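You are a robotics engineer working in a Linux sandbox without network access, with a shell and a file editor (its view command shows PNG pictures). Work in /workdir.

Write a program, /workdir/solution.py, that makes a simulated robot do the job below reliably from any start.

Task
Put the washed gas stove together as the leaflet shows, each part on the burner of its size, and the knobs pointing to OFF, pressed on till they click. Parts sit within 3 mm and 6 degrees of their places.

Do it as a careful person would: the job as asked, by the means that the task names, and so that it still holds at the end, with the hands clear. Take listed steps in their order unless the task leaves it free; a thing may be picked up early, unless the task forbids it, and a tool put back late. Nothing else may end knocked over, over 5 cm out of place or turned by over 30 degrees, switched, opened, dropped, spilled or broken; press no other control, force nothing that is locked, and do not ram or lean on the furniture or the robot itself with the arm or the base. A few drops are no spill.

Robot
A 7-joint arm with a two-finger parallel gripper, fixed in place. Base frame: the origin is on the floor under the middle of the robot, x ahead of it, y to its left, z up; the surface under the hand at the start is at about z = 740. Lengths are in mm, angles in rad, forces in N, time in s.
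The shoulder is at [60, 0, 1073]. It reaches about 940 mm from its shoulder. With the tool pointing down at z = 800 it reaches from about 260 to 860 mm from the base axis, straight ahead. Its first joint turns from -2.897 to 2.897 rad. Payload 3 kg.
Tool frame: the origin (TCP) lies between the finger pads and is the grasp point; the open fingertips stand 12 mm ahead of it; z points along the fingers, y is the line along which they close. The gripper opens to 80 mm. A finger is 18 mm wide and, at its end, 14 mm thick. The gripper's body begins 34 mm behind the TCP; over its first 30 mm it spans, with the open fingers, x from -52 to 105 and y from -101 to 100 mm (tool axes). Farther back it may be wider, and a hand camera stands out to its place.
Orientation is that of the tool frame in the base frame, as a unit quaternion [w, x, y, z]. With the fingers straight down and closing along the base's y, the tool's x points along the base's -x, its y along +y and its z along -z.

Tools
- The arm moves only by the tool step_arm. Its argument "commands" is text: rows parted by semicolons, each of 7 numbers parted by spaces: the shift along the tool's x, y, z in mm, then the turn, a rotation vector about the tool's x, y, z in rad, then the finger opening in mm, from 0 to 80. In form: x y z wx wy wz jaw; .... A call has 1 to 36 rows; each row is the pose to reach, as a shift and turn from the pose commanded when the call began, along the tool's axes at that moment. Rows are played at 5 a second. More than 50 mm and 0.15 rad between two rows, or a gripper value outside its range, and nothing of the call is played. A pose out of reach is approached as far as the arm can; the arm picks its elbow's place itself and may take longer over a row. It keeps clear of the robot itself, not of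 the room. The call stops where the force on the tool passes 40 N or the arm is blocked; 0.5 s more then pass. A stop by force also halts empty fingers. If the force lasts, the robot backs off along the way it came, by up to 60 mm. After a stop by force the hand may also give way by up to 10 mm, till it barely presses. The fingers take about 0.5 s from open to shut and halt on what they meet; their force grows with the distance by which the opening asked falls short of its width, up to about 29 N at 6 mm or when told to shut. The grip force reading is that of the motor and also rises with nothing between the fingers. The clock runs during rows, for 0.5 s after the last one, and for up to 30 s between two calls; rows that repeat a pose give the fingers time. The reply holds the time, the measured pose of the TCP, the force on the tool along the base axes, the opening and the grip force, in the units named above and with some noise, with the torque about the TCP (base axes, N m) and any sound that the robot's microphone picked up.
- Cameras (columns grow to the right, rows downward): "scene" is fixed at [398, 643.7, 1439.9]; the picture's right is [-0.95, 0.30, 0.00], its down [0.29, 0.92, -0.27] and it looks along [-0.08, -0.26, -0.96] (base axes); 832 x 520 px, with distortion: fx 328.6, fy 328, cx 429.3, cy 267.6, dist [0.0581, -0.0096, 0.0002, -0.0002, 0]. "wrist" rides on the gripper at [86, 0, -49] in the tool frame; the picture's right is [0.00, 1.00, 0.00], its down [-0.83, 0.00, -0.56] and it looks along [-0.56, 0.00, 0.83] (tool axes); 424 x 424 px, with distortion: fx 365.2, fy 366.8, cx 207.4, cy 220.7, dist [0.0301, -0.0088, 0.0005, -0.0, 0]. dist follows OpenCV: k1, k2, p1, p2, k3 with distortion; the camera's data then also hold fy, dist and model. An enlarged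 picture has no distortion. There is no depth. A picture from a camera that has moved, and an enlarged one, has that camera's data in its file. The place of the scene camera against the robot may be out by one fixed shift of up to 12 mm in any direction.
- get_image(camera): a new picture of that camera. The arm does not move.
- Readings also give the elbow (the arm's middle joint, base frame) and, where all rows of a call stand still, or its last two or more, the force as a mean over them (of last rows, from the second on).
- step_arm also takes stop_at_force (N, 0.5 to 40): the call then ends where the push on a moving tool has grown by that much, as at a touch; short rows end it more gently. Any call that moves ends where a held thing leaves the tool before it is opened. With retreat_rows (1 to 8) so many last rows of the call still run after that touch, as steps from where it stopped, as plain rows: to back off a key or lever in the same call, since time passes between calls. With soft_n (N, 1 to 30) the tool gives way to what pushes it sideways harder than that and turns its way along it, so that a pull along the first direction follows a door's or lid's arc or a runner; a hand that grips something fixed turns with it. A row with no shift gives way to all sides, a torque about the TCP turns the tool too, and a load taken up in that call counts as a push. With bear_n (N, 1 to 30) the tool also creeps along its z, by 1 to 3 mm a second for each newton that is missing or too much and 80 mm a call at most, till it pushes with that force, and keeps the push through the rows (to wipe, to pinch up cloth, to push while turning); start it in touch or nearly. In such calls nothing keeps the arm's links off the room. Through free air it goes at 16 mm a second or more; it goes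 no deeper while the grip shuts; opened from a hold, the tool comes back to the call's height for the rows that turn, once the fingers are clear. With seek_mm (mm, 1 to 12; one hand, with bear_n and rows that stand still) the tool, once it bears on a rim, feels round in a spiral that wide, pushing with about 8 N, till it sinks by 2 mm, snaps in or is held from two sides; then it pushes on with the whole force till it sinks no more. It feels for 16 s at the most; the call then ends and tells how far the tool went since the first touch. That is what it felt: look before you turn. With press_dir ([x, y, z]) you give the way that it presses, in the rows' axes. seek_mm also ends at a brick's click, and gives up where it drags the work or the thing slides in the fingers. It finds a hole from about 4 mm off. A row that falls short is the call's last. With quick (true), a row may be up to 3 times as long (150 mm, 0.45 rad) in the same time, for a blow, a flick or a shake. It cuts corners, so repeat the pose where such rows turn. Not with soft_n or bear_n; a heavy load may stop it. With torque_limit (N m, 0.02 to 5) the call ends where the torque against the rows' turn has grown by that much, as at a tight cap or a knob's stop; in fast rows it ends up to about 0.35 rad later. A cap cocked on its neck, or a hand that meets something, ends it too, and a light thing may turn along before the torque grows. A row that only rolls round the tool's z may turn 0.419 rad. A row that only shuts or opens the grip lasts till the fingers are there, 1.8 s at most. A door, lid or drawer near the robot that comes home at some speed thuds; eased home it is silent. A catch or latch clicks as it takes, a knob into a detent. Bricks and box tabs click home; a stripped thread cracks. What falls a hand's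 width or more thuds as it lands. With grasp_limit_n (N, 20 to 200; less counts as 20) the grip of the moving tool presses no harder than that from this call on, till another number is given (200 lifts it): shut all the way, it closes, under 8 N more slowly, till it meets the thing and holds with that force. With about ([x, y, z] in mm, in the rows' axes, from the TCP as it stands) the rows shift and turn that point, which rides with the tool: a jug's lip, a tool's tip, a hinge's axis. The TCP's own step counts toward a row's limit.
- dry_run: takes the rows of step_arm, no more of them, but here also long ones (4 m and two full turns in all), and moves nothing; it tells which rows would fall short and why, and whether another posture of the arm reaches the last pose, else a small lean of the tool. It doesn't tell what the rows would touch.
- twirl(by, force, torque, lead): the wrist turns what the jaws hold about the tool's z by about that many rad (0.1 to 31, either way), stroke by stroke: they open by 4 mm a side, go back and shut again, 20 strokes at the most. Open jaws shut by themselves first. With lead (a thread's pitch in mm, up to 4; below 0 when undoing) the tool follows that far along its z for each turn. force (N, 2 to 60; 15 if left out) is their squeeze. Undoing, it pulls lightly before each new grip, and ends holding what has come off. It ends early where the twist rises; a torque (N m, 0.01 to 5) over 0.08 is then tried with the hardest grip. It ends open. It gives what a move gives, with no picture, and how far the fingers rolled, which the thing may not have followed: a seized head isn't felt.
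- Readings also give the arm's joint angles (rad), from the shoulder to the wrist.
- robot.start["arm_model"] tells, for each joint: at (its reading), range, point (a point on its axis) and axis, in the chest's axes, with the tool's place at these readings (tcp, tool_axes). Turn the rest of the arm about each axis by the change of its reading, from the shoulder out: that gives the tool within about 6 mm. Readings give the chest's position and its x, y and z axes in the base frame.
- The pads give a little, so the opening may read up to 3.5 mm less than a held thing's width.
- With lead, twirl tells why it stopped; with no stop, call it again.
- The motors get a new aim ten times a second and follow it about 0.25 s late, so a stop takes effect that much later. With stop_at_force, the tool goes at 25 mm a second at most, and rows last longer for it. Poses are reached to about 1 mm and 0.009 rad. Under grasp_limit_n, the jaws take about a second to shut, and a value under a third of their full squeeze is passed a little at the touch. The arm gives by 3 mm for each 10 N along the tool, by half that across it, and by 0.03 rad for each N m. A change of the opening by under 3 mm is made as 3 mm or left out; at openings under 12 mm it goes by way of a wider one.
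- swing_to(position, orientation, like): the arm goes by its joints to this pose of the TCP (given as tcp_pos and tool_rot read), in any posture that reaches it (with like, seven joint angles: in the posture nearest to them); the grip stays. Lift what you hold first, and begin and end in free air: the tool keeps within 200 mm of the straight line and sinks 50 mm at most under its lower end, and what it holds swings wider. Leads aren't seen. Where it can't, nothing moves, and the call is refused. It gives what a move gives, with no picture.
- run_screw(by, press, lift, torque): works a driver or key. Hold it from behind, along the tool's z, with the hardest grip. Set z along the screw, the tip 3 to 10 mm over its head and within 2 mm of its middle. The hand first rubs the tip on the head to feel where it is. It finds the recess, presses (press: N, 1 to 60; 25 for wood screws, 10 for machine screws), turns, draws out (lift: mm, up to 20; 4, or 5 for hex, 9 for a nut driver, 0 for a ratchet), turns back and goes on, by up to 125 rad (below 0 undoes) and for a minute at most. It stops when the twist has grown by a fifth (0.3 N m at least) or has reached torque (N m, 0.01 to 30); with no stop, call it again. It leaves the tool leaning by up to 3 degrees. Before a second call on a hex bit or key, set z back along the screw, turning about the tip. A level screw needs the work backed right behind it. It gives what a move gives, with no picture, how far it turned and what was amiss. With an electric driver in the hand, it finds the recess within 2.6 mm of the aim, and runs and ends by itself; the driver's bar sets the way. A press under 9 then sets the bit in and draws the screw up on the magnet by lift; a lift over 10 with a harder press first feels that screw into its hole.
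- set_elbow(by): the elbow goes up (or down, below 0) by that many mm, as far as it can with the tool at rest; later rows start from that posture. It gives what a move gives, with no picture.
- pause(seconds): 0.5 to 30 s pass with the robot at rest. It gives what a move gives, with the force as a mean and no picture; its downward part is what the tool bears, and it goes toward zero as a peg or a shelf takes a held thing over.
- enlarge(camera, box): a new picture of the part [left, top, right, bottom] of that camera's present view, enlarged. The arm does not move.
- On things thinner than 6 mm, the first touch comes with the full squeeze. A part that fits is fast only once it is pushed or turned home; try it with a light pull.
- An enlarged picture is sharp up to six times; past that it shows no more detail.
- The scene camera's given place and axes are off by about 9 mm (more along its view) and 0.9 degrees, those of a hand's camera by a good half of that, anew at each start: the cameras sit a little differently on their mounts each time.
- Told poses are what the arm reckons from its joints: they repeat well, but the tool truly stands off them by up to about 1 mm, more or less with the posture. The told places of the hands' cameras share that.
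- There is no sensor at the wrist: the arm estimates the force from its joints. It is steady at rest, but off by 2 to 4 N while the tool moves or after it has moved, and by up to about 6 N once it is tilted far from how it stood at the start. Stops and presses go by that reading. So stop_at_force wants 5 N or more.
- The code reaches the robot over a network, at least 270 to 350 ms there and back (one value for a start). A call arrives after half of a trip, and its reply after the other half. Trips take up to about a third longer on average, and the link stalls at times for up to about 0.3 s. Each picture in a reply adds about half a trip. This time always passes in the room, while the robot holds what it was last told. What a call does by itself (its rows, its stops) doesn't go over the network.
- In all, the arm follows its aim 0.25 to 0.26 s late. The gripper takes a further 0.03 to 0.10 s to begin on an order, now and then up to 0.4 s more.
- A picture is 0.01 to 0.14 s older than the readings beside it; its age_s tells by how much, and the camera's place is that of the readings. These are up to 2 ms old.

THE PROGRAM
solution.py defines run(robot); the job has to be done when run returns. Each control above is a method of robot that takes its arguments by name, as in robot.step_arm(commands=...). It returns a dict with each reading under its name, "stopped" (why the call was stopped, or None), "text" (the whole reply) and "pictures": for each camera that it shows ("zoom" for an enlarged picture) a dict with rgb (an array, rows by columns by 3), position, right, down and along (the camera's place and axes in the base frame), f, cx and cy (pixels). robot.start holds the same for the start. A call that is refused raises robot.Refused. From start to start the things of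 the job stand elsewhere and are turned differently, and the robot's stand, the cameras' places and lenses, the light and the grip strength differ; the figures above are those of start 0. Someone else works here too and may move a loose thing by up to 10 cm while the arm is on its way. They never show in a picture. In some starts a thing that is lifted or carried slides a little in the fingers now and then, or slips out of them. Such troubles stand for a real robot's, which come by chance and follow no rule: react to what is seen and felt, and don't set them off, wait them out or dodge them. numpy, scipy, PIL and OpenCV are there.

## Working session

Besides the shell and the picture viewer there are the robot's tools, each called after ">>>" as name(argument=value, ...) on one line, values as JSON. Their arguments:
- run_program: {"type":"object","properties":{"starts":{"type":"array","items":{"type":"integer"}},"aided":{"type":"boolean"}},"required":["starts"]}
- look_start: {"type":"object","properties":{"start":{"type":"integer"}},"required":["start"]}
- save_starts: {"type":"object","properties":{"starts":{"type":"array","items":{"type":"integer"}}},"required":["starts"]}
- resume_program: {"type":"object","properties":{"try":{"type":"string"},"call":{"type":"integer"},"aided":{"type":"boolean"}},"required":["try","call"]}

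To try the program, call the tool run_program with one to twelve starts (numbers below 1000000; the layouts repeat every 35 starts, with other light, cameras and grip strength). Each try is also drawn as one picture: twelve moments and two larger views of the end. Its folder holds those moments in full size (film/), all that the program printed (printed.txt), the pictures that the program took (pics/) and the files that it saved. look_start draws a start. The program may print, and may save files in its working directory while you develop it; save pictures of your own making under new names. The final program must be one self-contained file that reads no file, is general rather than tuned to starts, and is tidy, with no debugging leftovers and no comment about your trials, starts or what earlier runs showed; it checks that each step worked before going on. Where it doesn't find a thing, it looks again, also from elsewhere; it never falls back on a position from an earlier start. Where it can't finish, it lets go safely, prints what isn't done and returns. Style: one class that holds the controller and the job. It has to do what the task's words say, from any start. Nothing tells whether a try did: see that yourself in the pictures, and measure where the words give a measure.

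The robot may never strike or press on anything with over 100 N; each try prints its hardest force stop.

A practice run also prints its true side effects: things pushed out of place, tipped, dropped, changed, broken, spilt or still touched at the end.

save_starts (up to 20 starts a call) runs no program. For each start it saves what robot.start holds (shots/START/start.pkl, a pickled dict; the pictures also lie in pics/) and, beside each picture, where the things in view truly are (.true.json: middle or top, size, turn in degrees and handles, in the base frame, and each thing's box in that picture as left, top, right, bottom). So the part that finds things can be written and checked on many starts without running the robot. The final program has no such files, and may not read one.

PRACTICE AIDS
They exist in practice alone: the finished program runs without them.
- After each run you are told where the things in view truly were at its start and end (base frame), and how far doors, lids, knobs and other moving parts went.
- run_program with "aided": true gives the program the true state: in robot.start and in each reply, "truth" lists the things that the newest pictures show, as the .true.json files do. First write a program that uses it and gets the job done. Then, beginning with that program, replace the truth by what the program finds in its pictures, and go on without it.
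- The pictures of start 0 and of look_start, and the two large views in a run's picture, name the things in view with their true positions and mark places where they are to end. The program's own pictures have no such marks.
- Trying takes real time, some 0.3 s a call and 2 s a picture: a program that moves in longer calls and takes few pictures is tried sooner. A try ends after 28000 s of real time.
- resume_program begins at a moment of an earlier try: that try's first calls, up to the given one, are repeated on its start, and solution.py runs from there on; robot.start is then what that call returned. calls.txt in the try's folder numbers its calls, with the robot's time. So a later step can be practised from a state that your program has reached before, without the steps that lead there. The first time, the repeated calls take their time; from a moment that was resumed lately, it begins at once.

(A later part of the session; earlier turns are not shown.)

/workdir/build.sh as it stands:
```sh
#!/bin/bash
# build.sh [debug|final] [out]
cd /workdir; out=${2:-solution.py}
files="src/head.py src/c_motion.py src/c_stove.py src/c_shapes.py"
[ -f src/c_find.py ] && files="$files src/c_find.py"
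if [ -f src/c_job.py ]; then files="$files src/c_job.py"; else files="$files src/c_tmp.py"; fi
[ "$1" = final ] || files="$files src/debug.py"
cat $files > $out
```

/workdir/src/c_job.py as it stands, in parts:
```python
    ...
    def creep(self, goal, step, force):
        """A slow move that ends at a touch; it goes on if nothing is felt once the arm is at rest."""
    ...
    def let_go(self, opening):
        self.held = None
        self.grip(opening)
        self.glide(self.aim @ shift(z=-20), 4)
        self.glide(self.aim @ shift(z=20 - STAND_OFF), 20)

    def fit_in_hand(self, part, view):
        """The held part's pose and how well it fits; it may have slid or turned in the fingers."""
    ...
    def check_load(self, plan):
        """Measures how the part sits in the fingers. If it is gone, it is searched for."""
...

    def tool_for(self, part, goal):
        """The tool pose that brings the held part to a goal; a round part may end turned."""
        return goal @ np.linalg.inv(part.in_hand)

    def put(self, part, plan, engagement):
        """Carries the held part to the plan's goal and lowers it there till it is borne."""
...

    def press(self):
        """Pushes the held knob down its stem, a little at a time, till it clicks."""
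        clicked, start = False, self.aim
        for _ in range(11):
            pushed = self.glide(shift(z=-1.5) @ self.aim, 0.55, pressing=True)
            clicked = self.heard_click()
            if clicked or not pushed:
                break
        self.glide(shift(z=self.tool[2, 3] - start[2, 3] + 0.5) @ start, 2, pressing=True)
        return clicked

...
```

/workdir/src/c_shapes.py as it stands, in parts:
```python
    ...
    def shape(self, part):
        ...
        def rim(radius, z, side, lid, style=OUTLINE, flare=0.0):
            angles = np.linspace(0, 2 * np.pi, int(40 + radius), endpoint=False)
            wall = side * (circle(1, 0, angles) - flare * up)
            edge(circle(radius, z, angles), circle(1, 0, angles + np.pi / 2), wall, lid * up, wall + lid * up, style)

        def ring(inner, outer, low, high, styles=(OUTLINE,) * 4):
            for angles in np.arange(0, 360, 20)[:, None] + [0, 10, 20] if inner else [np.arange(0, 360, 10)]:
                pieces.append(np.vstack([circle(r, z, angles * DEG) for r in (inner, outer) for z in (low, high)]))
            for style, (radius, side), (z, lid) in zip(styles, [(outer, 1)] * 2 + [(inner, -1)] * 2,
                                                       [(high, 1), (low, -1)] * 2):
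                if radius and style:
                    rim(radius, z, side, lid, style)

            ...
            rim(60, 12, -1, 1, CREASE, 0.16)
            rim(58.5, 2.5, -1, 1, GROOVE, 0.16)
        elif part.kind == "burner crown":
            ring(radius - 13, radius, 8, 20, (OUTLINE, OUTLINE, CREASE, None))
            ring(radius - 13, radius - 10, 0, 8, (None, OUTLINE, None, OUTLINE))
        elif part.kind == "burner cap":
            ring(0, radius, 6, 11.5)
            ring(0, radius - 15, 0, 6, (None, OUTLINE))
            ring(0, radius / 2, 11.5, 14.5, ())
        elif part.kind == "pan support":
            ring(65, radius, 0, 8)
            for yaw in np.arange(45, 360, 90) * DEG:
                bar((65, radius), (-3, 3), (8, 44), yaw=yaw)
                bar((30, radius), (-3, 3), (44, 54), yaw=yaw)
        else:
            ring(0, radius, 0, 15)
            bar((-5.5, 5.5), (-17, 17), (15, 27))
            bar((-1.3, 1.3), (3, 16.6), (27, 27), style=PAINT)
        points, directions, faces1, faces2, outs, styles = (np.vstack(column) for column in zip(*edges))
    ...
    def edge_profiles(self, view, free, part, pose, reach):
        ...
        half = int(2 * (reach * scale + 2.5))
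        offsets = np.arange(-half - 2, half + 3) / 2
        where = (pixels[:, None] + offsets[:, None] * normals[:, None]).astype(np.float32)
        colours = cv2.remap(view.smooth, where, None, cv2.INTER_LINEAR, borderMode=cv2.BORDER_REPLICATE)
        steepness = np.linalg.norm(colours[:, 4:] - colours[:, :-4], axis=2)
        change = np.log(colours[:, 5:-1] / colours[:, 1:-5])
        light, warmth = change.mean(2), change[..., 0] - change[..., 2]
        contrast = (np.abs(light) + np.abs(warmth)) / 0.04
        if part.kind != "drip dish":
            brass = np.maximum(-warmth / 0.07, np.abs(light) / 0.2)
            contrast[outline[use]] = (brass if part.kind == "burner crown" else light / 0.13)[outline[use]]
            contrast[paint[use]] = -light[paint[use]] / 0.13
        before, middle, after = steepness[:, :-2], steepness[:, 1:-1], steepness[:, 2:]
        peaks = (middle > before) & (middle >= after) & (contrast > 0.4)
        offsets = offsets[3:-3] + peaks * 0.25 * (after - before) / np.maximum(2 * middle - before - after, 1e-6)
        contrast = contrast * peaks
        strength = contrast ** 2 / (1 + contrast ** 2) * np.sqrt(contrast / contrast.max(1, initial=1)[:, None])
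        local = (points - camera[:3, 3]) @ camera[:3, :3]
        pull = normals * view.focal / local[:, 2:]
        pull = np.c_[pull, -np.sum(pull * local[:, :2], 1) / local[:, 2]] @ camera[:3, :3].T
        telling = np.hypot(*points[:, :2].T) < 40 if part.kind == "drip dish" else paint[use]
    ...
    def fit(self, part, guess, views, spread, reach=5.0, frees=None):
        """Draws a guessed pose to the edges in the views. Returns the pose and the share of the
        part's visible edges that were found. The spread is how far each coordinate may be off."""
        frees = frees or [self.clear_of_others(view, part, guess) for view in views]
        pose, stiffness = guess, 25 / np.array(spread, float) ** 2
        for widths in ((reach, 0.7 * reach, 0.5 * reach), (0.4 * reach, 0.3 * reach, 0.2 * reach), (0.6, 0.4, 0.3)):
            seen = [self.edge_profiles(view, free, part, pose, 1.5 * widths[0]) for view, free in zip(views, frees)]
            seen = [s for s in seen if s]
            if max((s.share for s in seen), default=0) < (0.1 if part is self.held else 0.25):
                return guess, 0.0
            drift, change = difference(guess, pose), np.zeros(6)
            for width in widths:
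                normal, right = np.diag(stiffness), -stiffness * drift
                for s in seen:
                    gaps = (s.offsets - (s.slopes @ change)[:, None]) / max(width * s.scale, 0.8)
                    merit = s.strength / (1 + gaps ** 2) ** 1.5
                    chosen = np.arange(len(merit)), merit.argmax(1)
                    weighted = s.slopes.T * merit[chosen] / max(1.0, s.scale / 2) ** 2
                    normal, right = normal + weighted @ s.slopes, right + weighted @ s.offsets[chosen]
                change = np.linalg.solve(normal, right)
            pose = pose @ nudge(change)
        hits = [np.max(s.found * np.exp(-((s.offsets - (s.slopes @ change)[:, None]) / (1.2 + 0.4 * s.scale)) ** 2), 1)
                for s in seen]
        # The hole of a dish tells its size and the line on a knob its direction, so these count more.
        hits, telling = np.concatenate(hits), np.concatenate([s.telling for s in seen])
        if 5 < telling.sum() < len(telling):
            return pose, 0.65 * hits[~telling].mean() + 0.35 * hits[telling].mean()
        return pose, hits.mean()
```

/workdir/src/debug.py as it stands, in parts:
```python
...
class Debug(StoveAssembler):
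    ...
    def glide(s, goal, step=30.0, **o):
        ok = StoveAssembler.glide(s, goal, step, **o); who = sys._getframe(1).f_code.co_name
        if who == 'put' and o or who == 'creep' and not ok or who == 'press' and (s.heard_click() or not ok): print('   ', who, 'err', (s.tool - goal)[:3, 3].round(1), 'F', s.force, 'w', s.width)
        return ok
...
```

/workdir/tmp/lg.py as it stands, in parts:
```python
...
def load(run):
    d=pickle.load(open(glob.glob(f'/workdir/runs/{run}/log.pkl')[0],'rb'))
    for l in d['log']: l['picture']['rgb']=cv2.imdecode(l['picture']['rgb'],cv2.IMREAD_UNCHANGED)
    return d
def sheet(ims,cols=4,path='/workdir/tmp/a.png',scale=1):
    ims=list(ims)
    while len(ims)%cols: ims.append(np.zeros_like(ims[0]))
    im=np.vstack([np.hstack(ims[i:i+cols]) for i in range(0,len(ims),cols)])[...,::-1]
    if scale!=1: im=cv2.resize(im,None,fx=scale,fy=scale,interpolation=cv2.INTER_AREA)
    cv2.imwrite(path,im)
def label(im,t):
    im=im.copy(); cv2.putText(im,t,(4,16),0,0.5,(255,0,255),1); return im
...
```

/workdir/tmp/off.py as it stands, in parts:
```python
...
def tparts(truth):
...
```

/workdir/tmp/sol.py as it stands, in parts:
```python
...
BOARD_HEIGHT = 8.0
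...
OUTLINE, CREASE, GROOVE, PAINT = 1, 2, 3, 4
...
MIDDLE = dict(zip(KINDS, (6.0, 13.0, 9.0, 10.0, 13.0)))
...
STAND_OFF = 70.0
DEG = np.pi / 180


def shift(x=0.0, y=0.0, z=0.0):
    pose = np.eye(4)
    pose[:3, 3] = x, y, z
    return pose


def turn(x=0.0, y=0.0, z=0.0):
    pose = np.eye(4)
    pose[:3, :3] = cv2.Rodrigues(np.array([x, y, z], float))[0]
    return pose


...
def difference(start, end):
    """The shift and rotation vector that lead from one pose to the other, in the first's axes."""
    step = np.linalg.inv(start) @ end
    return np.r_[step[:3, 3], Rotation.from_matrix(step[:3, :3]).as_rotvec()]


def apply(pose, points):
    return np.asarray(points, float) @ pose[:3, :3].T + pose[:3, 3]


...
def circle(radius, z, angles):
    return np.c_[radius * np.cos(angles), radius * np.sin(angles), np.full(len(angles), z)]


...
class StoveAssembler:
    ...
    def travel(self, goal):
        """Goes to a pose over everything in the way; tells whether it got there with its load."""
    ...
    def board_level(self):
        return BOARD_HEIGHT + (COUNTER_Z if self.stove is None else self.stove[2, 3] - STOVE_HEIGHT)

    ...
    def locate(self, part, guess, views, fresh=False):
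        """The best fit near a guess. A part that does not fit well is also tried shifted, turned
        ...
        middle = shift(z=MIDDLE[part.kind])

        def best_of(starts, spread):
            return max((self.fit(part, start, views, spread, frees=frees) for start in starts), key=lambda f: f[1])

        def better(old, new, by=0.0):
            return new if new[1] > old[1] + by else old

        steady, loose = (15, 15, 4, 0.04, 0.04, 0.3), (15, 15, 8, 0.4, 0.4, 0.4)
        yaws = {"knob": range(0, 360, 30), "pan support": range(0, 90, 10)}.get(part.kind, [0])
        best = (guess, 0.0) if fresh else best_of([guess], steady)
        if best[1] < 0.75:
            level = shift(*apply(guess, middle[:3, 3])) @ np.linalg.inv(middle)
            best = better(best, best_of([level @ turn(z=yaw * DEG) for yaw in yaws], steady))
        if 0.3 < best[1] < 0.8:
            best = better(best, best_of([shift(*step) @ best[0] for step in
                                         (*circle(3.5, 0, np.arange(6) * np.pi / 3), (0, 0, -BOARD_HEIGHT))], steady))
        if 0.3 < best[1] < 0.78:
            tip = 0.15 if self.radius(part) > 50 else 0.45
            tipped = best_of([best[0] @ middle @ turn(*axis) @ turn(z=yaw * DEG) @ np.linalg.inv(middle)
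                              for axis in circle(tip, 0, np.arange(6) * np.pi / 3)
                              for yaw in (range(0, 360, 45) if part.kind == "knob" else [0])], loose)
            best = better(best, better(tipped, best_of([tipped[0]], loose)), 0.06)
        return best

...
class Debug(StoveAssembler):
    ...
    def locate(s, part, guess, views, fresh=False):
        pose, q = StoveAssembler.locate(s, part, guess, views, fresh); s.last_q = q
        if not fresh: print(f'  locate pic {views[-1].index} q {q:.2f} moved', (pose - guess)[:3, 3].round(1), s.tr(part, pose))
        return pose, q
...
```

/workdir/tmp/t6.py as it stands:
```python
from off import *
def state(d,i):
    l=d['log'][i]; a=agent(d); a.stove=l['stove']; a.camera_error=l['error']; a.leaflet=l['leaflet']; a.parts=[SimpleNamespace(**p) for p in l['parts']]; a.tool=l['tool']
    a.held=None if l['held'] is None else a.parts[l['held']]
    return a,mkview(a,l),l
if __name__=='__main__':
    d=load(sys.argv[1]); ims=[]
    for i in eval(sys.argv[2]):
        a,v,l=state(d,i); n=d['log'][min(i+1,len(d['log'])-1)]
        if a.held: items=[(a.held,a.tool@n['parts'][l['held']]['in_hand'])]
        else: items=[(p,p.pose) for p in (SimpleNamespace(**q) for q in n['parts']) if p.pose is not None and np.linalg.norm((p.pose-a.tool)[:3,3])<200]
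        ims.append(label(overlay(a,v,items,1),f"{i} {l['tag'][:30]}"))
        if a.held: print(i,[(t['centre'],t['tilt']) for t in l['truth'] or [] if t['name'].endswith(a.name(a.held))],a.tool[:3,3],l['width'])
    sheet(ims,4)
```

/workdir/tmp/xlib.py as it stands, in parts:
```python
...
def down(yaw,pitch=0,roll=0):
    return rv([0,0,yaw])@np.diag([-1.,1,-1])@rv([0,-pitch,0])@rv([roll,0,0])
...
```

View /workdir/tmp/a.png

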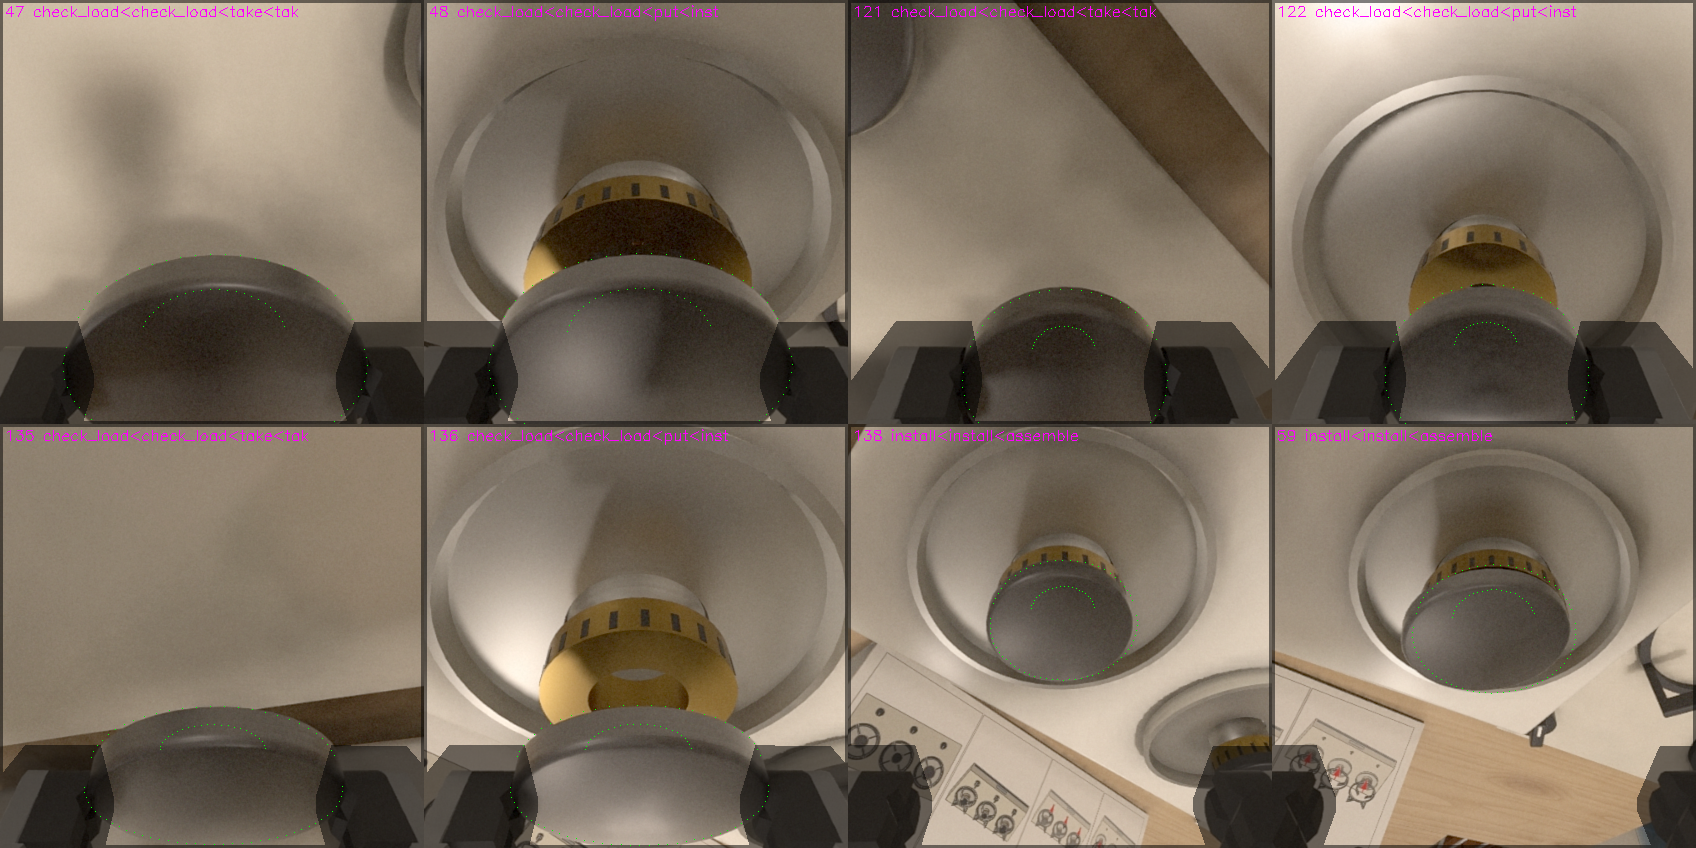

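```bash
cd /workdir && python - <<'EOF'
p='src/c_shapes.py'; s=open(p).read()
old=s[s.index("""        if part.kind != "drip dish":
            brass"""):s.index("            contrast[paint[use]]")]
new='''        if part.kind != "drip dish":
            # Round a brass crown it is colder; round a black part it is lighter, or as warm as brass.
            cues = (-warmth / 0.07, np.abs(light) / 0.2) if part.kind == "burner crown" else (light / 0.13, warmth / 0.13)
            contrast[outline[use]] = np.maximum(*cues)[outline[use]]
'''
s=s.replace(old,new)
open(p,'w').write(s)
EOF
./build.sh debug tmp/sol.py; cd tmp; export OMP_NUM_THREADS=1; cat > t9.py <<'EOF'
# refit logged pictures of one kind from a truth-based guess:  t9.py kind runs...
from t6 import *
np.set_printoptions(suppress=True,precision=1,linewidth=200)
kind=sys.argv[1]; rng=np.random.default_rng(0); rows=[]
for run in sys.argv[2:]:
  d=load(run); last=None
  for i,l in enumerate(d['log']):
    if not l['truth'] or not ('take' in l['tag'] or 'put' in l['tag'] or l['tag'].startswith('install')) or 'look_for' in l['tag']: continue
    a,v,l=state(d,i)
    tip=a.tool@shift(z=0 if a.held else 70)
    part=a.held or min((p for p in a.parts if p.pose is not None),key=lambda p:np.linalg.norm(apply(p.pose,[0,0,MIDDLE[p.kind]])-tip[:3,3])+(0 if p.kind==kind else 8))
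    if part.kind!=kind: continue
    T=[t for t in tparts(l['truth']) if (t.kind,t.size)==(part.kind,part.size)]
    if not T: continue
    t=min(T,key=lambda t:np.linalg.norm((t.pose-tip)[:3,3]))
    if t.tilt>1 or np.linalg.norm((t.pose-tip)[:3,3])>90: continue
    true=shift(z=1.2)@t.pose; out=[]
    for dx in (0,4,-4):
        guess=shift(*(a.tool[:3,0]*[1,1,0]*dx))@true
        if a.held: part.in_hand=np.linalg.inv(a.tool)@guess; pose,q=a.fit_in_hand(part,v)
        else: pose,q=a.locate(part,guess,[v])
        e=difference(true,pose); out.append((q,np.hypot(*e[:2]),e[2],np.degrees(np.hypot(*e[3:5]))))
    out=np.array(out); rows.append((bool(a.held),out)); bad=(out[:,1]>2)|(out[:,3]>3)
    if bad.any() or out[0,0]<0.7: print(run,i,'H' if a.held else 'L',part.size,' | '.join('q%.2f xy%.1f z%.1f t%.1f'%tuple(o) for o in out))
for h in (0,1):
    R=np.array([o for hh,o in rows if hh==h])
    if len(R): print('held' if h else 'lying',len(R),'bad',((R[...,1]>2)|(R[...,3]>3)).sum(0),'median',np.median(R[:,0],0).round(2).tolist(),'qmin',R[:,0,0].min().round(2))
EOF
timeout 500 python t9.py "burner cap" 015_start16
```

```text
015_start16 46 L large q0.92 xy1.0 z0.4 t0.2 | q0.92 xy1.0 z0.4 t0.2 | q0.87 xy2.3 z-0.8 t0.5
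015_start16 50 H large q0.73 xy6.3 z0.9 t0.4 | q0.70 xy7.0 z0.8 t0.3 | q0.68 xy2.0 z-1.0 t0.8
015_start16 52 H large q0.70 xy1.3 z0.5 t0.3 | q0.71 xy1.1 z0.9 t0.5 | q0.68 xy1.3 z0.1 t0.3
015_start16 54 H large q0.72 xy1.0 z0.2 t0.5 | q0.77 xy4.8 z2.1 t0.6 | q0.73 xy1.1 z-0.1 t0.3
015_start16 79 H large q0.58 xy0.8 z-0.1 t0.8 | q0.62 xy1.1 z0.4 t1.0 | q0.54 xy0.6 z-0.6 t0.4
015_start16 80 H large q0.56 xy0.3 z0.6 t0.4 | q0.62 xy0.5 z1.0 t0.7 | q0.54 xy0.3 z-0.2 t0.3
015_start16 81 H large q0.64 xy0.6 z0.0 t0.6 | q0.65 xy0.8 z0.3 t0.7 | q0.57 xy0.4 z-0.4 t0.4
015_start16 82 H large q0.59 xy0.4 z0.3 t0.6 | q0.62 xy0.7 z0.7 t0.8 | q0.57 xy0.2 z-0.3 t0.2
015_start16 83 H large q0.59 xy0.4 z0.7 t0.4 | q0.63 xy0.2 z1.1 t0.6 | q0.57 xy0.6 z0.1 t0.4
015_start16 84 H large q0.64 xy0.1 z0.2 t0.5 | q0.65 xy0.3 z0.5 t0.6 | q0.60 xy0.2 z-0.3 t0.2
015_start16 85 H large q0.69 xy0.6 z0.3 t0.2 | q0.68 xy0.7 z0.5 t0.3 | q0.68 xy0.5 z0.1 t0.2
015_start16 86 L large q0.77 xy0.3 z0.1 t1.0 | q0.77 xy0.3 z0.1 t0.9 | q0.82 xy1.2 z-1.0 t3.3
015_start16 87 L large q0.87 xy0.4 z-0.5 t0.1 | q0.86 xy0.4 z-0.6 t0.1 | q0.77 xy2.4 z-0.4 t8.1
015_start16 88 L large q0.89 xy0.4 z-0.7 t0.2 | q0.89 xy0.4 z-0.6 t0.1 | q0.82 xy5.0 z-4.4 t4.5
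015_start16 93 L large q0.83 xy0.5 z-0.2 t0.2 | q0.82 xy0.4 z-0.2 t0.1 | q0.73 xy2.5 z-0.3 t8.4
015_start16 95 L large q0.89 xy0.2 z-0.4 t0.1 | q0.89 xy0.2 z-0.4 t0.1 | q0.78 xy3.1 z-1.3 t7.3
015_start16 113 H large q0.69 xy0.3 z0.8 t0.6 | q0.74 xy0.4 z1.0 t0.7 | q0.63 xy2.0 z-0.2 t1.3
015_start16 116 H large q0.51 xy1.1 z0.3 t1.8 | q0.62 xy4.6 z3.3 t1.1 | q0.54 xy8.2 z2.2 t0.4
015_start16 117 H large q0.57 xy6.8 z3.4 t1.2 | q0.55 xy4.7 z3.5 t0.8 | q0.51 xy11.2 z2.3 t0.4
015_start16 118 H large q0.51 xy0.6 z1.1 t1.5 | q0.54 xy2.5 z2.3 t1.7 | q0.54 xy11.3 z2.4 t0.4
015_start16 135 H medium q0.84 xy0.9 z-0.0 t0.7 | q0.88 xy1.2 z0.1 t0.7 | q0.79 xy2.1 z0.3 t0.2
015_start16 147 L large q0.82 xy0.8 z0.1 t0.4 | q0.81 xy0.7 z0.2 t0.3 | q0.68 xy8.8 z-0.6 t0.8
lying 19 bad [0 0 7] median [0.84, 0.41, -0.1, 0.25] qmin 0.75
held 30 bad [2 5 5] median [0.73, 0.6, 0.31, 0.44] qmin 0.51
```

```bash
cd /workdir/tmp && export OMP_NUM_THREADS=1 && python - <<'EOF'
from t6 import *
d=load('015_start16'); ims=[]
for i,box in ((50,(50,170,370,420)),(116,(50,170,370,420)),(117,(50,170,370,420)),(88,(90,70,330,257)),(46,(90,70,330,257)),(147,(90,100,330,287))):
    im=d['log'][i]['picture']['rgb'][box[1]:box[3],box[0]:box[2]]
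    im=(255*(im/255.)**0.7).astype(np.uint8)
    ims.append(label(cv2.resize(im,(560,437),interpolation=cv2.INTER_CUBIC),str(i)))
sheet(ims,3)
EOF
```

```text
(no output)
```

View /workdir/tmp/a.png

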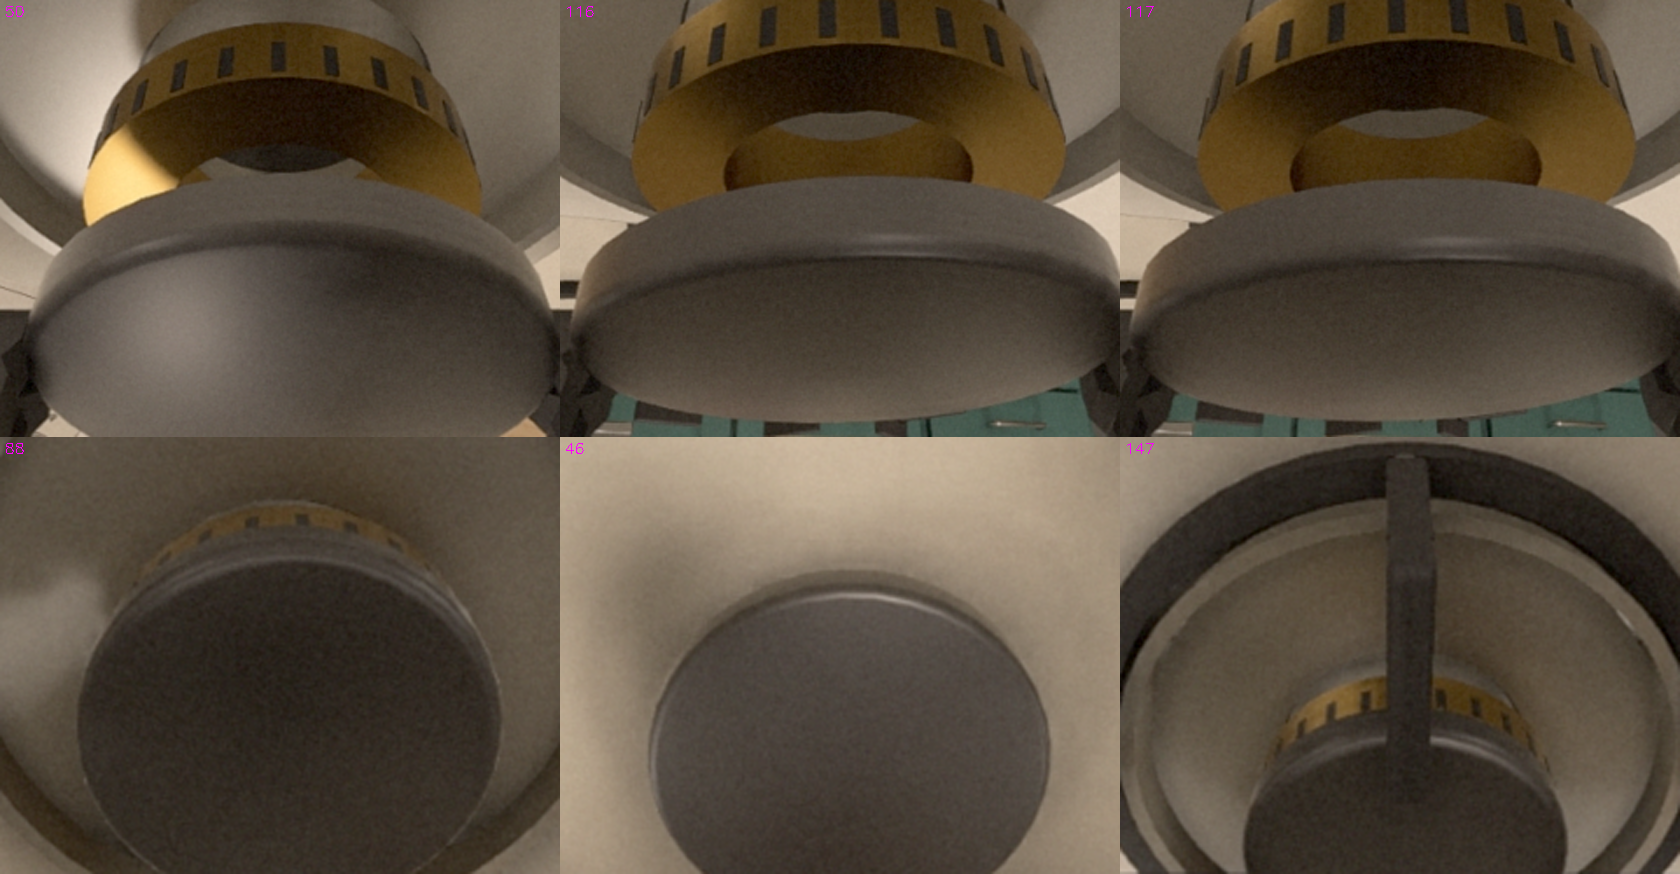

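```bash
cd /workdir && python - <<'EOF'
p='src/c_shapes.py'; s=open(p).read()
old=s[s.index("""        if part.kind != "drip dish":
            # Round"""):s.index("            contrast[paint[use]]")]
new='''        if part.kind != "drip dish":
            # The ground round brass is mostly colder, that round a black part mostly lighter.
            usual = -warmth / 0.07 if part.kind == "burner crown" else light / 0.13
            contrast[outline[use]] = np.maximum(usual, contrast / ANY)[outline[use]]
'''
s=s.replace(old,new)
s=s.replace("""            ring(0, radius / 2, 11.5, 14.5, ())
""","""            ring(0, radius / 2, 11.5, 14.5, ())
            if CZ: rim(radius - CR, CZ, 1, 1, GROOVE)
""")
open(p,'w').write(s)
p='src/head.py'; s=open(p).read()
s=s.replace("DEG = np.pi / 180\n","DEG = np.pi / 180\nimport os\nANY, CR, CZ = eval(os.environ.get('P', '5, 1, 13'))\n")
open(p,'w').write(s)
EOF
./build.sh debug tmp/sol.py; cd tmp; export OMP_NUM_THREADS=1; for P in "5,0,0" "5,0.6,12.5" "5,1,13" "5,1.5,13.5" "3,1,13" "3,1.5,13.5"; do echo "P=$P"; P=$P timeout 500 python t9.py "burner cap" 015_start16 | tail -2; done
```

```text
P=5,0,0
lying 19 bad [0 0 6] median [0.89, 0.44, -0.03, 0.27] qmin 0.81
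held 30 bad [0 4 1] median [0.91, 0.59, 0.41, 0.52] qmin 0.73
P=5,0.6,12.5
lying 19 bad [1 1 0] median [0.83, 0.46, 0.18, 0.45] qmin 0.78
held 30 bad [3 6 6] median [0.83, 0.65, 0.5, 0.53] qmin 0.64
P=5,1,13
lying 19 bad [0 1 0] median [0.84, 0.51, 0.01, 0.4] qmin 0.78
held 30 bad [3 8 7] median [0.87, 0.68, 0.49, 0.47] qmin 0.66
P=5,1.5,13.5
lying 19 bad [0 2 1] median [0.84, 0.51, 0.16, 0.32] qmin 0.77
held 30 bad [1 1 5] median [0.86, 0.5, 0.24, 0.78] qmin 0.8
P=3,1,13
lying 19 bad [0 0 0] median [0.84, 0.59, 0.18, 0.41] qmin 0.8
held 30 bad [1 6 4] median [0.89, 0.69, 0.47, 0.54] qmin 0.74
P=3,1.5,13.5
lying 19 bad [0 1 0] median [0.86, 0.47, 0.22, 0.39] qmin 0.78
held 30 bad [1 4 7] median [0.88, 0.51, 0.26, 0.78] qmin 0.82
```

```bash
cd /workdir/tmp; export OMP_NUM_THREADS=1; for P in "5,0,0" "3,1,13" "3,0,0"; do echo "P=$P"; P=$P timeout 500 python t9.py "burner cap" 015_start16 | cut -c13-; done
```

```text
P=5,0,0
46 L large q0.91 xy1.0 z0.4 t0.2 | q0.92 xy1.0 z0.4 t0.2 | q0.88 xy2.4 z-0.8 t0.5
56 H large q0.88 xy0.2 z0.1 t0.5 | q0.85 xy2.2 z1.1 t1.2 | q0.86 xy0.4 z-0.2 t0.2
86 L large q0.81 xy0.6 z0.5 t1.0 | q0.78 xy0.7 z0.8 t0.7 | q0.86 xy0.7 z-0.4 t3.2
87 L large q0.89 xy0.4 z-0.6 t0.1 | q0.89 xy0.4 z-0.5 t0.1 | q0.80 xy3.2 z-1.2 t7.6
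88 L large q0.92 xy0.4 z-0.6 t0.2 | q0.92 xy0.4 z-0.5 t0.2 | q0.84 xy4.9 z-4.3 t4.6
93 L large q0.84 xy0.5 z-0.1 t0.3 | q0.84 xy0.5 z-0.1 t0.2 | q0.75 xy2.6 z-0.2 t8.5
95 L large q0.90 xy0.2 z-0.4 t0.1 | q0.91 xy0.2 z-0.3 t0.1 | q0.81 xy3.8 z-2.0 t6.4
116 H large q0.98 xy1.2 z0.4 t2.0 | q0.92 xy3.1 z1.1 t1.3 | q0.96 xy2.0 z0.6 t1.7
117 H large q0.97 xy0.7 z0.9 t1.6 | q0.92 xy2.6 z1.6 t1.0 | q0.94 xy0.3 z0.8 t1.7
118 H large q0.97 xy0.6 z1.0 t1.3 | q0.92 xy2.4 z1.7 t0.8 | q0.95 xy0.4 z0.8 t1.4
135 H medium q0.87 xy1.0 z-0.0 t0.7 | q0.89 xy1.2 z0.1 t0.7 | q0.80 xy2.1 z0.3 t0.2
 [0 0 6] median [0.89, 0.44, -0.03, 0.27] qmin 0.81
[0 4 1] median [0.91, 0.59, 0.41, 0.52] qmin 0.73
P=3,1,13
52 H large q0.75 xy1.3 z0.4 t0.3 | q0.78 xy1.0 z0.9 t0.2 | q0.74 xy8.4 z0.5 t0.4
56 H large q0.79 xy0.4 z0.3 t0.6 | q0.80 xy0.8 z0.8 t0.9 | q0.69 xy11.7 z1.3 t0.0
57 H large q0.79 xy0.7 z0.3 t0.3 | q0.82 xy0.6 z1.1 t1.0 | q0.68 xy2.6 z-0.4 t0.7
58 H large q0.74 xy2.4 z0.1 t0.8 | q0.81 xy0.7 z1.1 t0.7 | q0.74 xy2.7 z-0.2 t0.7
79 H large q0.92 xy1.1 z0.6 t1.2 | q0.87 xy2.3 z1.1 t0.5 | q0.90 xy1.0 z0.4 t1.2
81 H large q0.92 xy0.9 z0.4 t0.6 | q0.88 xy2.1 z0.9 t0.1 | q0.91 xy0.7 z0.2 t0.7
116 H large q0.93 xy1.3 z0.4 t2.0 | q0.90 xy2.6 z0.9 t1.5 | q0.91 xy1.0 z0.3 t2.0
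117 H large q0.92 xy0.7 z0.9 t1.6 | q0.90 xy2.3 z1.5 t1.1 | q0.90 xy0.4 z0.8 t1.6
118 H large q0.90 xy0.6 z1.0 t1.4 | q0.86 xy2.2 z1.5 t0.9 | q0.88 xy0.5 z0.9 t1.4
135 H medium q0.89 xy1.1 z0.1 t0.6 | q0.86 xy2.6 z0.7 t0.3 | q0.86 xy0.9 z-0.1 t0.6
 [0 0 0] median [0.84, 0.59, 0.18, 0.41] qmin 0.8
[1 6 4] median [0.89, 0.69, 0.47, 0.54] qmin 0.74
P=3,0,0
46 L large q0.93 xy1.0 z0.4 t0.2 | q0.92 xy1.0 z0.4 t0.2 | q0.89 xy2.5 z-0.9 t0.5
50 H large q0.81 xy6.4 z0.9 t0.3 | q0.80 xy4.7 z1.7 t0.6 | q0.81 xy0.8 z-0.4 t0.1
51 H large q0.87 xy0.8 z-0.0 t0.5 | q0.89 xy1.0 z0.3 t0.7 | q0.82 xy5.1 z0.4 t1.2
56 H large q0.94 xy0.2 z0.2 t0.5 | q0.91 xy2.2 z1.1 t1.2 | q0.91 xy0.4 z-0.2 t0.3
79 H large q0.94 xy1.0 z0.5 t1.3 | q0.84 xy2.5 z1.2 t0.4 | q0.91 xy0.8 z0.3 t1.3
81 H large q0.96 xy0.7 z0.3 t0.8 | q0.87 xy2.3 z1.0 t0.2 | q0.95 xy0.5 z0.1 t0.9
84 H large q0.96 xy0.2 z0.5 t0.8 | q0.84 xy2.0 z1.3 t0.3 | q0.85 xy1.2 z-0.1 t1.7
86 L large q0.83 xy0.6 z0.6 t1.1 | q0.82 xy0.8 z0.9 t0.8 | q0.88 xy0.7 z-0.3 t3.2
116 H large q0.98 xy1.2 z0.4 t2.0 | q0.92 xy3.1 z1.1 t1.3 | q0.96 xy2.0 z0.6 t1.7
117 H large q0.97 xy0.7 z0.9 t1.6 | q0.92 xy2.6 z1.6 t1.0 | q0.82 xy1.6 z0.1 t2.3
118 H large q0.97 xy0.6 z1.0 t1.4 | q0.92 xy2.4 z1.7 t0.8 | q0.95 xy0.4 z0.8 t1.4
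135 H medium q0.91 xy1.0 z0.0 t0.7 | q0.86 xy2.8 z0.8 t0.4 | q0.86 xy0.7 z-0.2 t0.7
 [0 0 2] median [0.89, 0.45, 0.1, 0.3] qmin 0.83
[1 9 1] median [0.94, 0.6, 0.42, 0.53] qmin 0.81
```

```bash
cd /workdir && python - <<'EOF'
p='src/c_shapes.py'; s=open(p).read()
s=s.replace("contrast / ANY","contrast / 5").replace("            if CZ: rim(radius - CR, CZ, 1, 1, GROOVE)\n","")
old=s[s.index("        if 5 < telling.sum() < len(telling):"):]
new='''        found = hits.mean()
        if 5 < telling.sum() < len(telling):
            found = 0.65 * hits[~telling].mean() + 0.35 * hits[telling].mean()
        return pose, found - 0.01 * np.sum((difference(guess, pose) / spread) ** 2)
'''
s=s.replace(old,new)
open(p,'w').write(s)
p='src/head.py'; s=open(p).read()
s=s.replace("import os\nANY, CR, CZ = eval(os.environ.get('P', '5, 1, 13'))\n","")
open(p,'w').write(s)
p='src/c_find.py'; s=open(p).read()
old=s[s.index("        steady, loose = "):s.index("        if 0.3 < best[1] < 0.78:")]
new='''        def level(pose):
            yaw = np.arctan2(pose[1, 0] - pose[0, 1], pose[0, 0] + pose[1, 1])
            return shift(*(pose @ middle)[:3, 3]) @ turn(z=yaw) @ np.linalg.inv(middle)

        steady, loose = (15, 15, 4, 0.04, 0.04, 0.3), (15, 15, 8, 0.4, 0.4, 0.4)
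        yaws = {"knob": range(0, 360, 30), "pan support": range(0, 90, 10)}.get(part.kind, [0])
        best = (guess, 0.0) if fresh else best_of([guess], steady)
        if best[1] < 0.75:
            best = better(best, best_of([level(guess) @ turn(z=yaw * DEG) for yaw in yaws], steady))
        if 0.3 < best[1] < (0.8 if fresh else 0.92):
            best = better(best, best_of([shift(*step) @ level(best[0]) for step in
                                         (*circle(3.5, 0, np.arange(6) * np.pi / 3), (0, 0, -BOARD_HEIGHT))], steady))
'''
s=s.replace(old,new)
open(p,'w').write(s)
EOF
./build.sh debug tmp/sol.py; cd tmp; export OMP_NUM_THREADS=1; for k in "burner cap" "burner crown" "drip dish" "pan support" knob; do echo "== $k"; timeout 500 python t9.py "$k" 015_start16 | cut -c10- ; done
```

```text
== burner cap
16 56 H large q0.88 xy0.2 z0.1 t0.5 | q0.85 xy2.2 z1.1 t1.2 | q0.86 xy0.4 z-0.2 t0.2
16 86 L large q0.86 xy0.7 z-0.3 t3.1 | q0.86 xy0.7 z-0.3 t3.1 | q0.87 xy0.7 z-0.3 t3.1
16 87 L large q0.89 xy0.4 z-0.5 t0.1 | q0.89 xy0.4 z-0.5 t0.1 | q0.78 xy2.3 z-0.2 t8.0
16 88 L large q0.92 xy0.4 z-0.6 t0.2 | q0.92 xy0.4 z-0.5 t0.2 | q0.82 xy4.9 z-4.3 t4.6
16 93 L large q0.84 xy0.5 z-0.1 t0.2 | q0.84 xy0.5 z-0.1 t0.2 | q0.75 xy2.2 z0.2 t8.8
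16 95 L large q0.90 xy0.2 z-0.4 t0.1 | q0.90 xy0.2 z-0.3 t0.1 | q0.81 xy3.8 z-2.0 t6.4
16 116 H large q0.97 xy1.2 z0.4 t2.0 | q0.92 xy3.1 z1.1 t1.3 | q0.95 xy0.9 z0.3 t2.1
16 117 H large q0.96 xy0.7 z0.9 t1.6 | q0.91 xy2.6 z1.6 t1.0 | q0.93 xy0.3 z0.8 t1.7
16 118 H large q0.97 xy0.6 z1.0 t1.3 | q0.91 xy2.4 z1.7 t0.8 | q0.94 xy0.4 z0.8 t1.4
16 135 H medium q0.87 xy1.0 z-0.0 t0.7 | q0.89 xy1.2 z0.1 t0.7 | q0.80 xy2.1 z0.3 t0.2
bad [1 1 5] median [0.89, 0.41, -0.04, 0.24] qmin 0.82
ad [0 4 1] median [0.9, 0.59, 0.41, 0.52] qmin 0.73
== burner crown
16 88 L large q0.69 xy1.9 z7.1 t0.3 | q0.66 xy1.7 z6.7 t0.3 | q0.76 xy0.3 z8.0 t11.8
16 147 L large q0.00 xy0.0 z0.0 t0.0 | q0.00 xy4.0 z0.0 t0.0 | q0.00 xy4.0 z0.0 t0.0
16 151 L small q0.00 xy0.0 z0.0 t0.0 | q0.00 xy4.0 z0.0 t0.0 | q0.00 xy4.0 z0.0 t0.0
16 155 L medium q0.00 xy0.0 z0.0 t0.0 | q0.00 xy4.0 z0.0 t0.0 | q0.00 xy4.0 z0.0 t0.0
bad [0 3 4] median [0.95, 0.69, 0.04, 0.21] qmin 0.0
d [0 0 0] median [0.98, 0.41, 0.23, 0.14] qmin 0.92
== drip dish
16 23 H large q0.94 xy0.3 z0.8 t0.7 | q0.94 xy0.3 z0.8 t0.7 | q0.87 xy2.4 z-0.4 t1.1
16 24 H large q0.89 xy0.6 z0.4 t0.5 | q0.91 xy2.8 z-0.3 t0.6 | q0.91 xy2.7 z-0.3 t0.6
16 31 H medium q0.89 xy0.3 z0.6 t0.5 | q0.89 xy0.3 z0.6 t0.5 | q0.82 xy2.0 z-0.3 t0.9
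16 32 H medium q0.85 xy0.2 z0.6 t0.2 | q0.85 xy0.2 z0.6 t0.2 | q0.91 xy2.2 z0.2 t1.3
ad [0 0 0] median [0.88, 0.64, 0.29, 0.17] qmin 0.81
d [0 1 4] median [0.89, 0.27, 0.59, 0.51] qmin 0.85
== pan support
16 146 H None q0.66 xy0.8 z0.3 t0.7 | q0.65 xy0.9 z-0.1 t0.1 | q0.67 xy0.7 z0.3 t0.8
16 153 H None q0.67 xy1.0 z-0.1 t0.1 | q0.67 xy1.1 z-0.1 t0.2 | q0.67 xy0.9 z-0.1 t0.1
ad [0 0 0] median [0.75, 0.75, -0.11, 1.01] qmin 0.75
d [0 0 0] median [0.72, 0.75, 0.05, 0.22] qmin 0.66
== knob
16 161 H None q0.97 xy1.2 z0.4 t0.1 | q0.97 xy1.3 z0.2 t0.1 | q0.91 xy2.2 z-1.3 t0.1
ad [0 0 0] median [0.93, 0.71, -0.88, 0.06] qmin 0.89
d [0 0 1] median [0.97, 0.37, 0.17, 0.01] qmin 0.95
```

```bash
cd /workdir && sed -n '116,135p;661,686p' runs/015*/calls.txt | cut -c1-110; ls -la --time-style=full-iso runs/015*/ | awk '{print $7,$9}'
```

```text
116 274.4 s get_image
117 281.0 s step_arm
118 281.3 s get_image
119 283.7 s step_arm
120 289.9 s step_arm
121 291.5 s step_arm
122 292.7 s step_arm
123 294.7 s step_arm
124 296.9 s step_arm
125 297.2 s get_image
126 303.7 s step_arm
127 304.0 s get_image
128 305.7 s step_arm
129 307.1 s step_arm
130 311.5 s step_arm
131 313.1 s step_arm
132 315.3 s step_arm
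133 317.3 s step_arm
134 317.6 s get_image
135 324.0 s step_arm
661 1288.3 s get_image
662 1293.1 s step_arm
663 1293.4 s get_image
664 1295.8 s step_arm
665 1302.0 s step_arm
666 1303.7 s step_arm
667 1304.9 s step_arm
668 1306.9 s step_arm
669 1309.1 s step_arm
670 1309.4 s get_image
671 1317.4 s step_arm
672 1317.7 s get_image
673 1319.5 s step_arm
674 1320.9 s step_arm
675 1325.7 s step_arm
676 1327.3 s step_arm
677 1328.9 s step_arm
678 1330.5 s step_arm
679 1332.1 s step_arm
680 1333.7 s step_arm
681 1335.5 s step_arm
682 1337.1 s step_arm
683 1339.3 s step_arm
684 1341.3 s step_arm
685 1341.6 s get_image
686 1350.0 s step_arm
 
07:43:36.150117166 .
07:11:04.302204821 ..
00:00:00.000000000 calls.txt
07:43:02.450118680 diag.txt
07:43:36.078117169 film
00:00:00.000000000 film.png
07:43:02.518118676 log.pkl
07:43:02.427598310 pics
07:43:02.522118676 printed.txt
07:11:04.313153623 solution.py
```

```bash
cd /workdir && python - <<'EOF'
p='src/c_find.py'; s=open(p).read()
old=s[s.index("        def level(pose):"):s.index("        if 0.3 < best[1] < 0.78:")]
new='''        def level(pose):
            yaw = np.arctan2(pose[1, 0] - pose[0, 1], pose[0, 0] + pose[1, 1])
            return shift(*(pose @ middle)[:2, 3], guess[2, 3]) @ turn(z=yaw)

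        steady, loose = (15, 15, 4, 0.04, 0.04, 0.3), (15, 15, 8, 0.4, 0.4, 0.4)
        yaws = {"knob": range(0, 360, 30), "pan support": range(0, 90, 10)}.get(part.kind, [0])
        best = (guess, 0.0) if fresh else best_of([guess], steady)
        if best[1] < 0.75:
            best = better(best, best_of([level(guess) @ turn(z=yaw * DEG) for yaw in yaws], steady))
        if 0.3 < best[1] < (0.8 if fresh else 0.92):
            steps = [(0, 0, -BOARD_HEIGHT), *(step for radius in ((3.5,) if fresh else (3.5, 7.0))
                                              for step in circle(radius, 0, np.arange(6) * np.pi / 3))]
            best = better(best, best_of([shift(*step) @ level(best[0]) for step in steps], steady))
'''
s=s.replace(old,new)
open(p,'w').write(s)

p='src/c_job.py'; s=open(p).read()
a=s.index("    def tool_for("); b=s.index("    def press(self):")
s=s[:a]+'''    def put(self, goal, engagement):
        """Carries the held part to a goal and lowers it there till it is borne, trying a little to
        each side if it catches on the way in. Tells whether it rests, still in the fingers."""
        part = self.held
        for offset in (np.zeros(3), *circle(1.6, 0, np.arange(0, 360, 90) * DEG),
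                       *circle(3.0, 0, np.arange(30, 360, 60) * DEG)):
            hover = shift(z=engagement + 16) @ goal @ np.linalg.inv(part.in_hand)
            near = np.linalg.norm((hover - self.tool)[:2, 3]) < 8
            arrived = self.glide(hover, 6) if near else self.travel(hover)
            if not self.check_load():
                return False
            if arrived:
                target = shift(*offset) @ goal @ np.linalg.inv(part.in_hand)
                if self.glide(shift(z=engagement + 5) @ target, 4) and self.glide(shift(z=engagement + 3) @ target, 2):
                    self.creep(shift(z=-3) @ target, 0.8, 6)
                if self.tool[2, 3] - target[2, 3] < 0.5 * max(engagement, 8):
                    break
        rests = np.linalg.norm(self.tool[:3, 3] - hover[:3, 3] + [0, 0, engagement + 16]) < engagement + 8
        part.pose = self.tool @ part.in_hand
        return self.check_width() and rests

    def put_back(self):
        """Returns a part that is still held to where it was taken, or else sets it straight down."""
        if self.held and not self.put(self.hold.origin, 0) and self.held:
            self.glide(shift(z=self.board_level() - self.held.pose[2, 3]) @ self.aim, 1.5, stop_at_force=6)
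        if self.held:
            self.let_go()

'''+s[b:]
open(p,'w').write(s)
EOF
```

```text
(no output)
```

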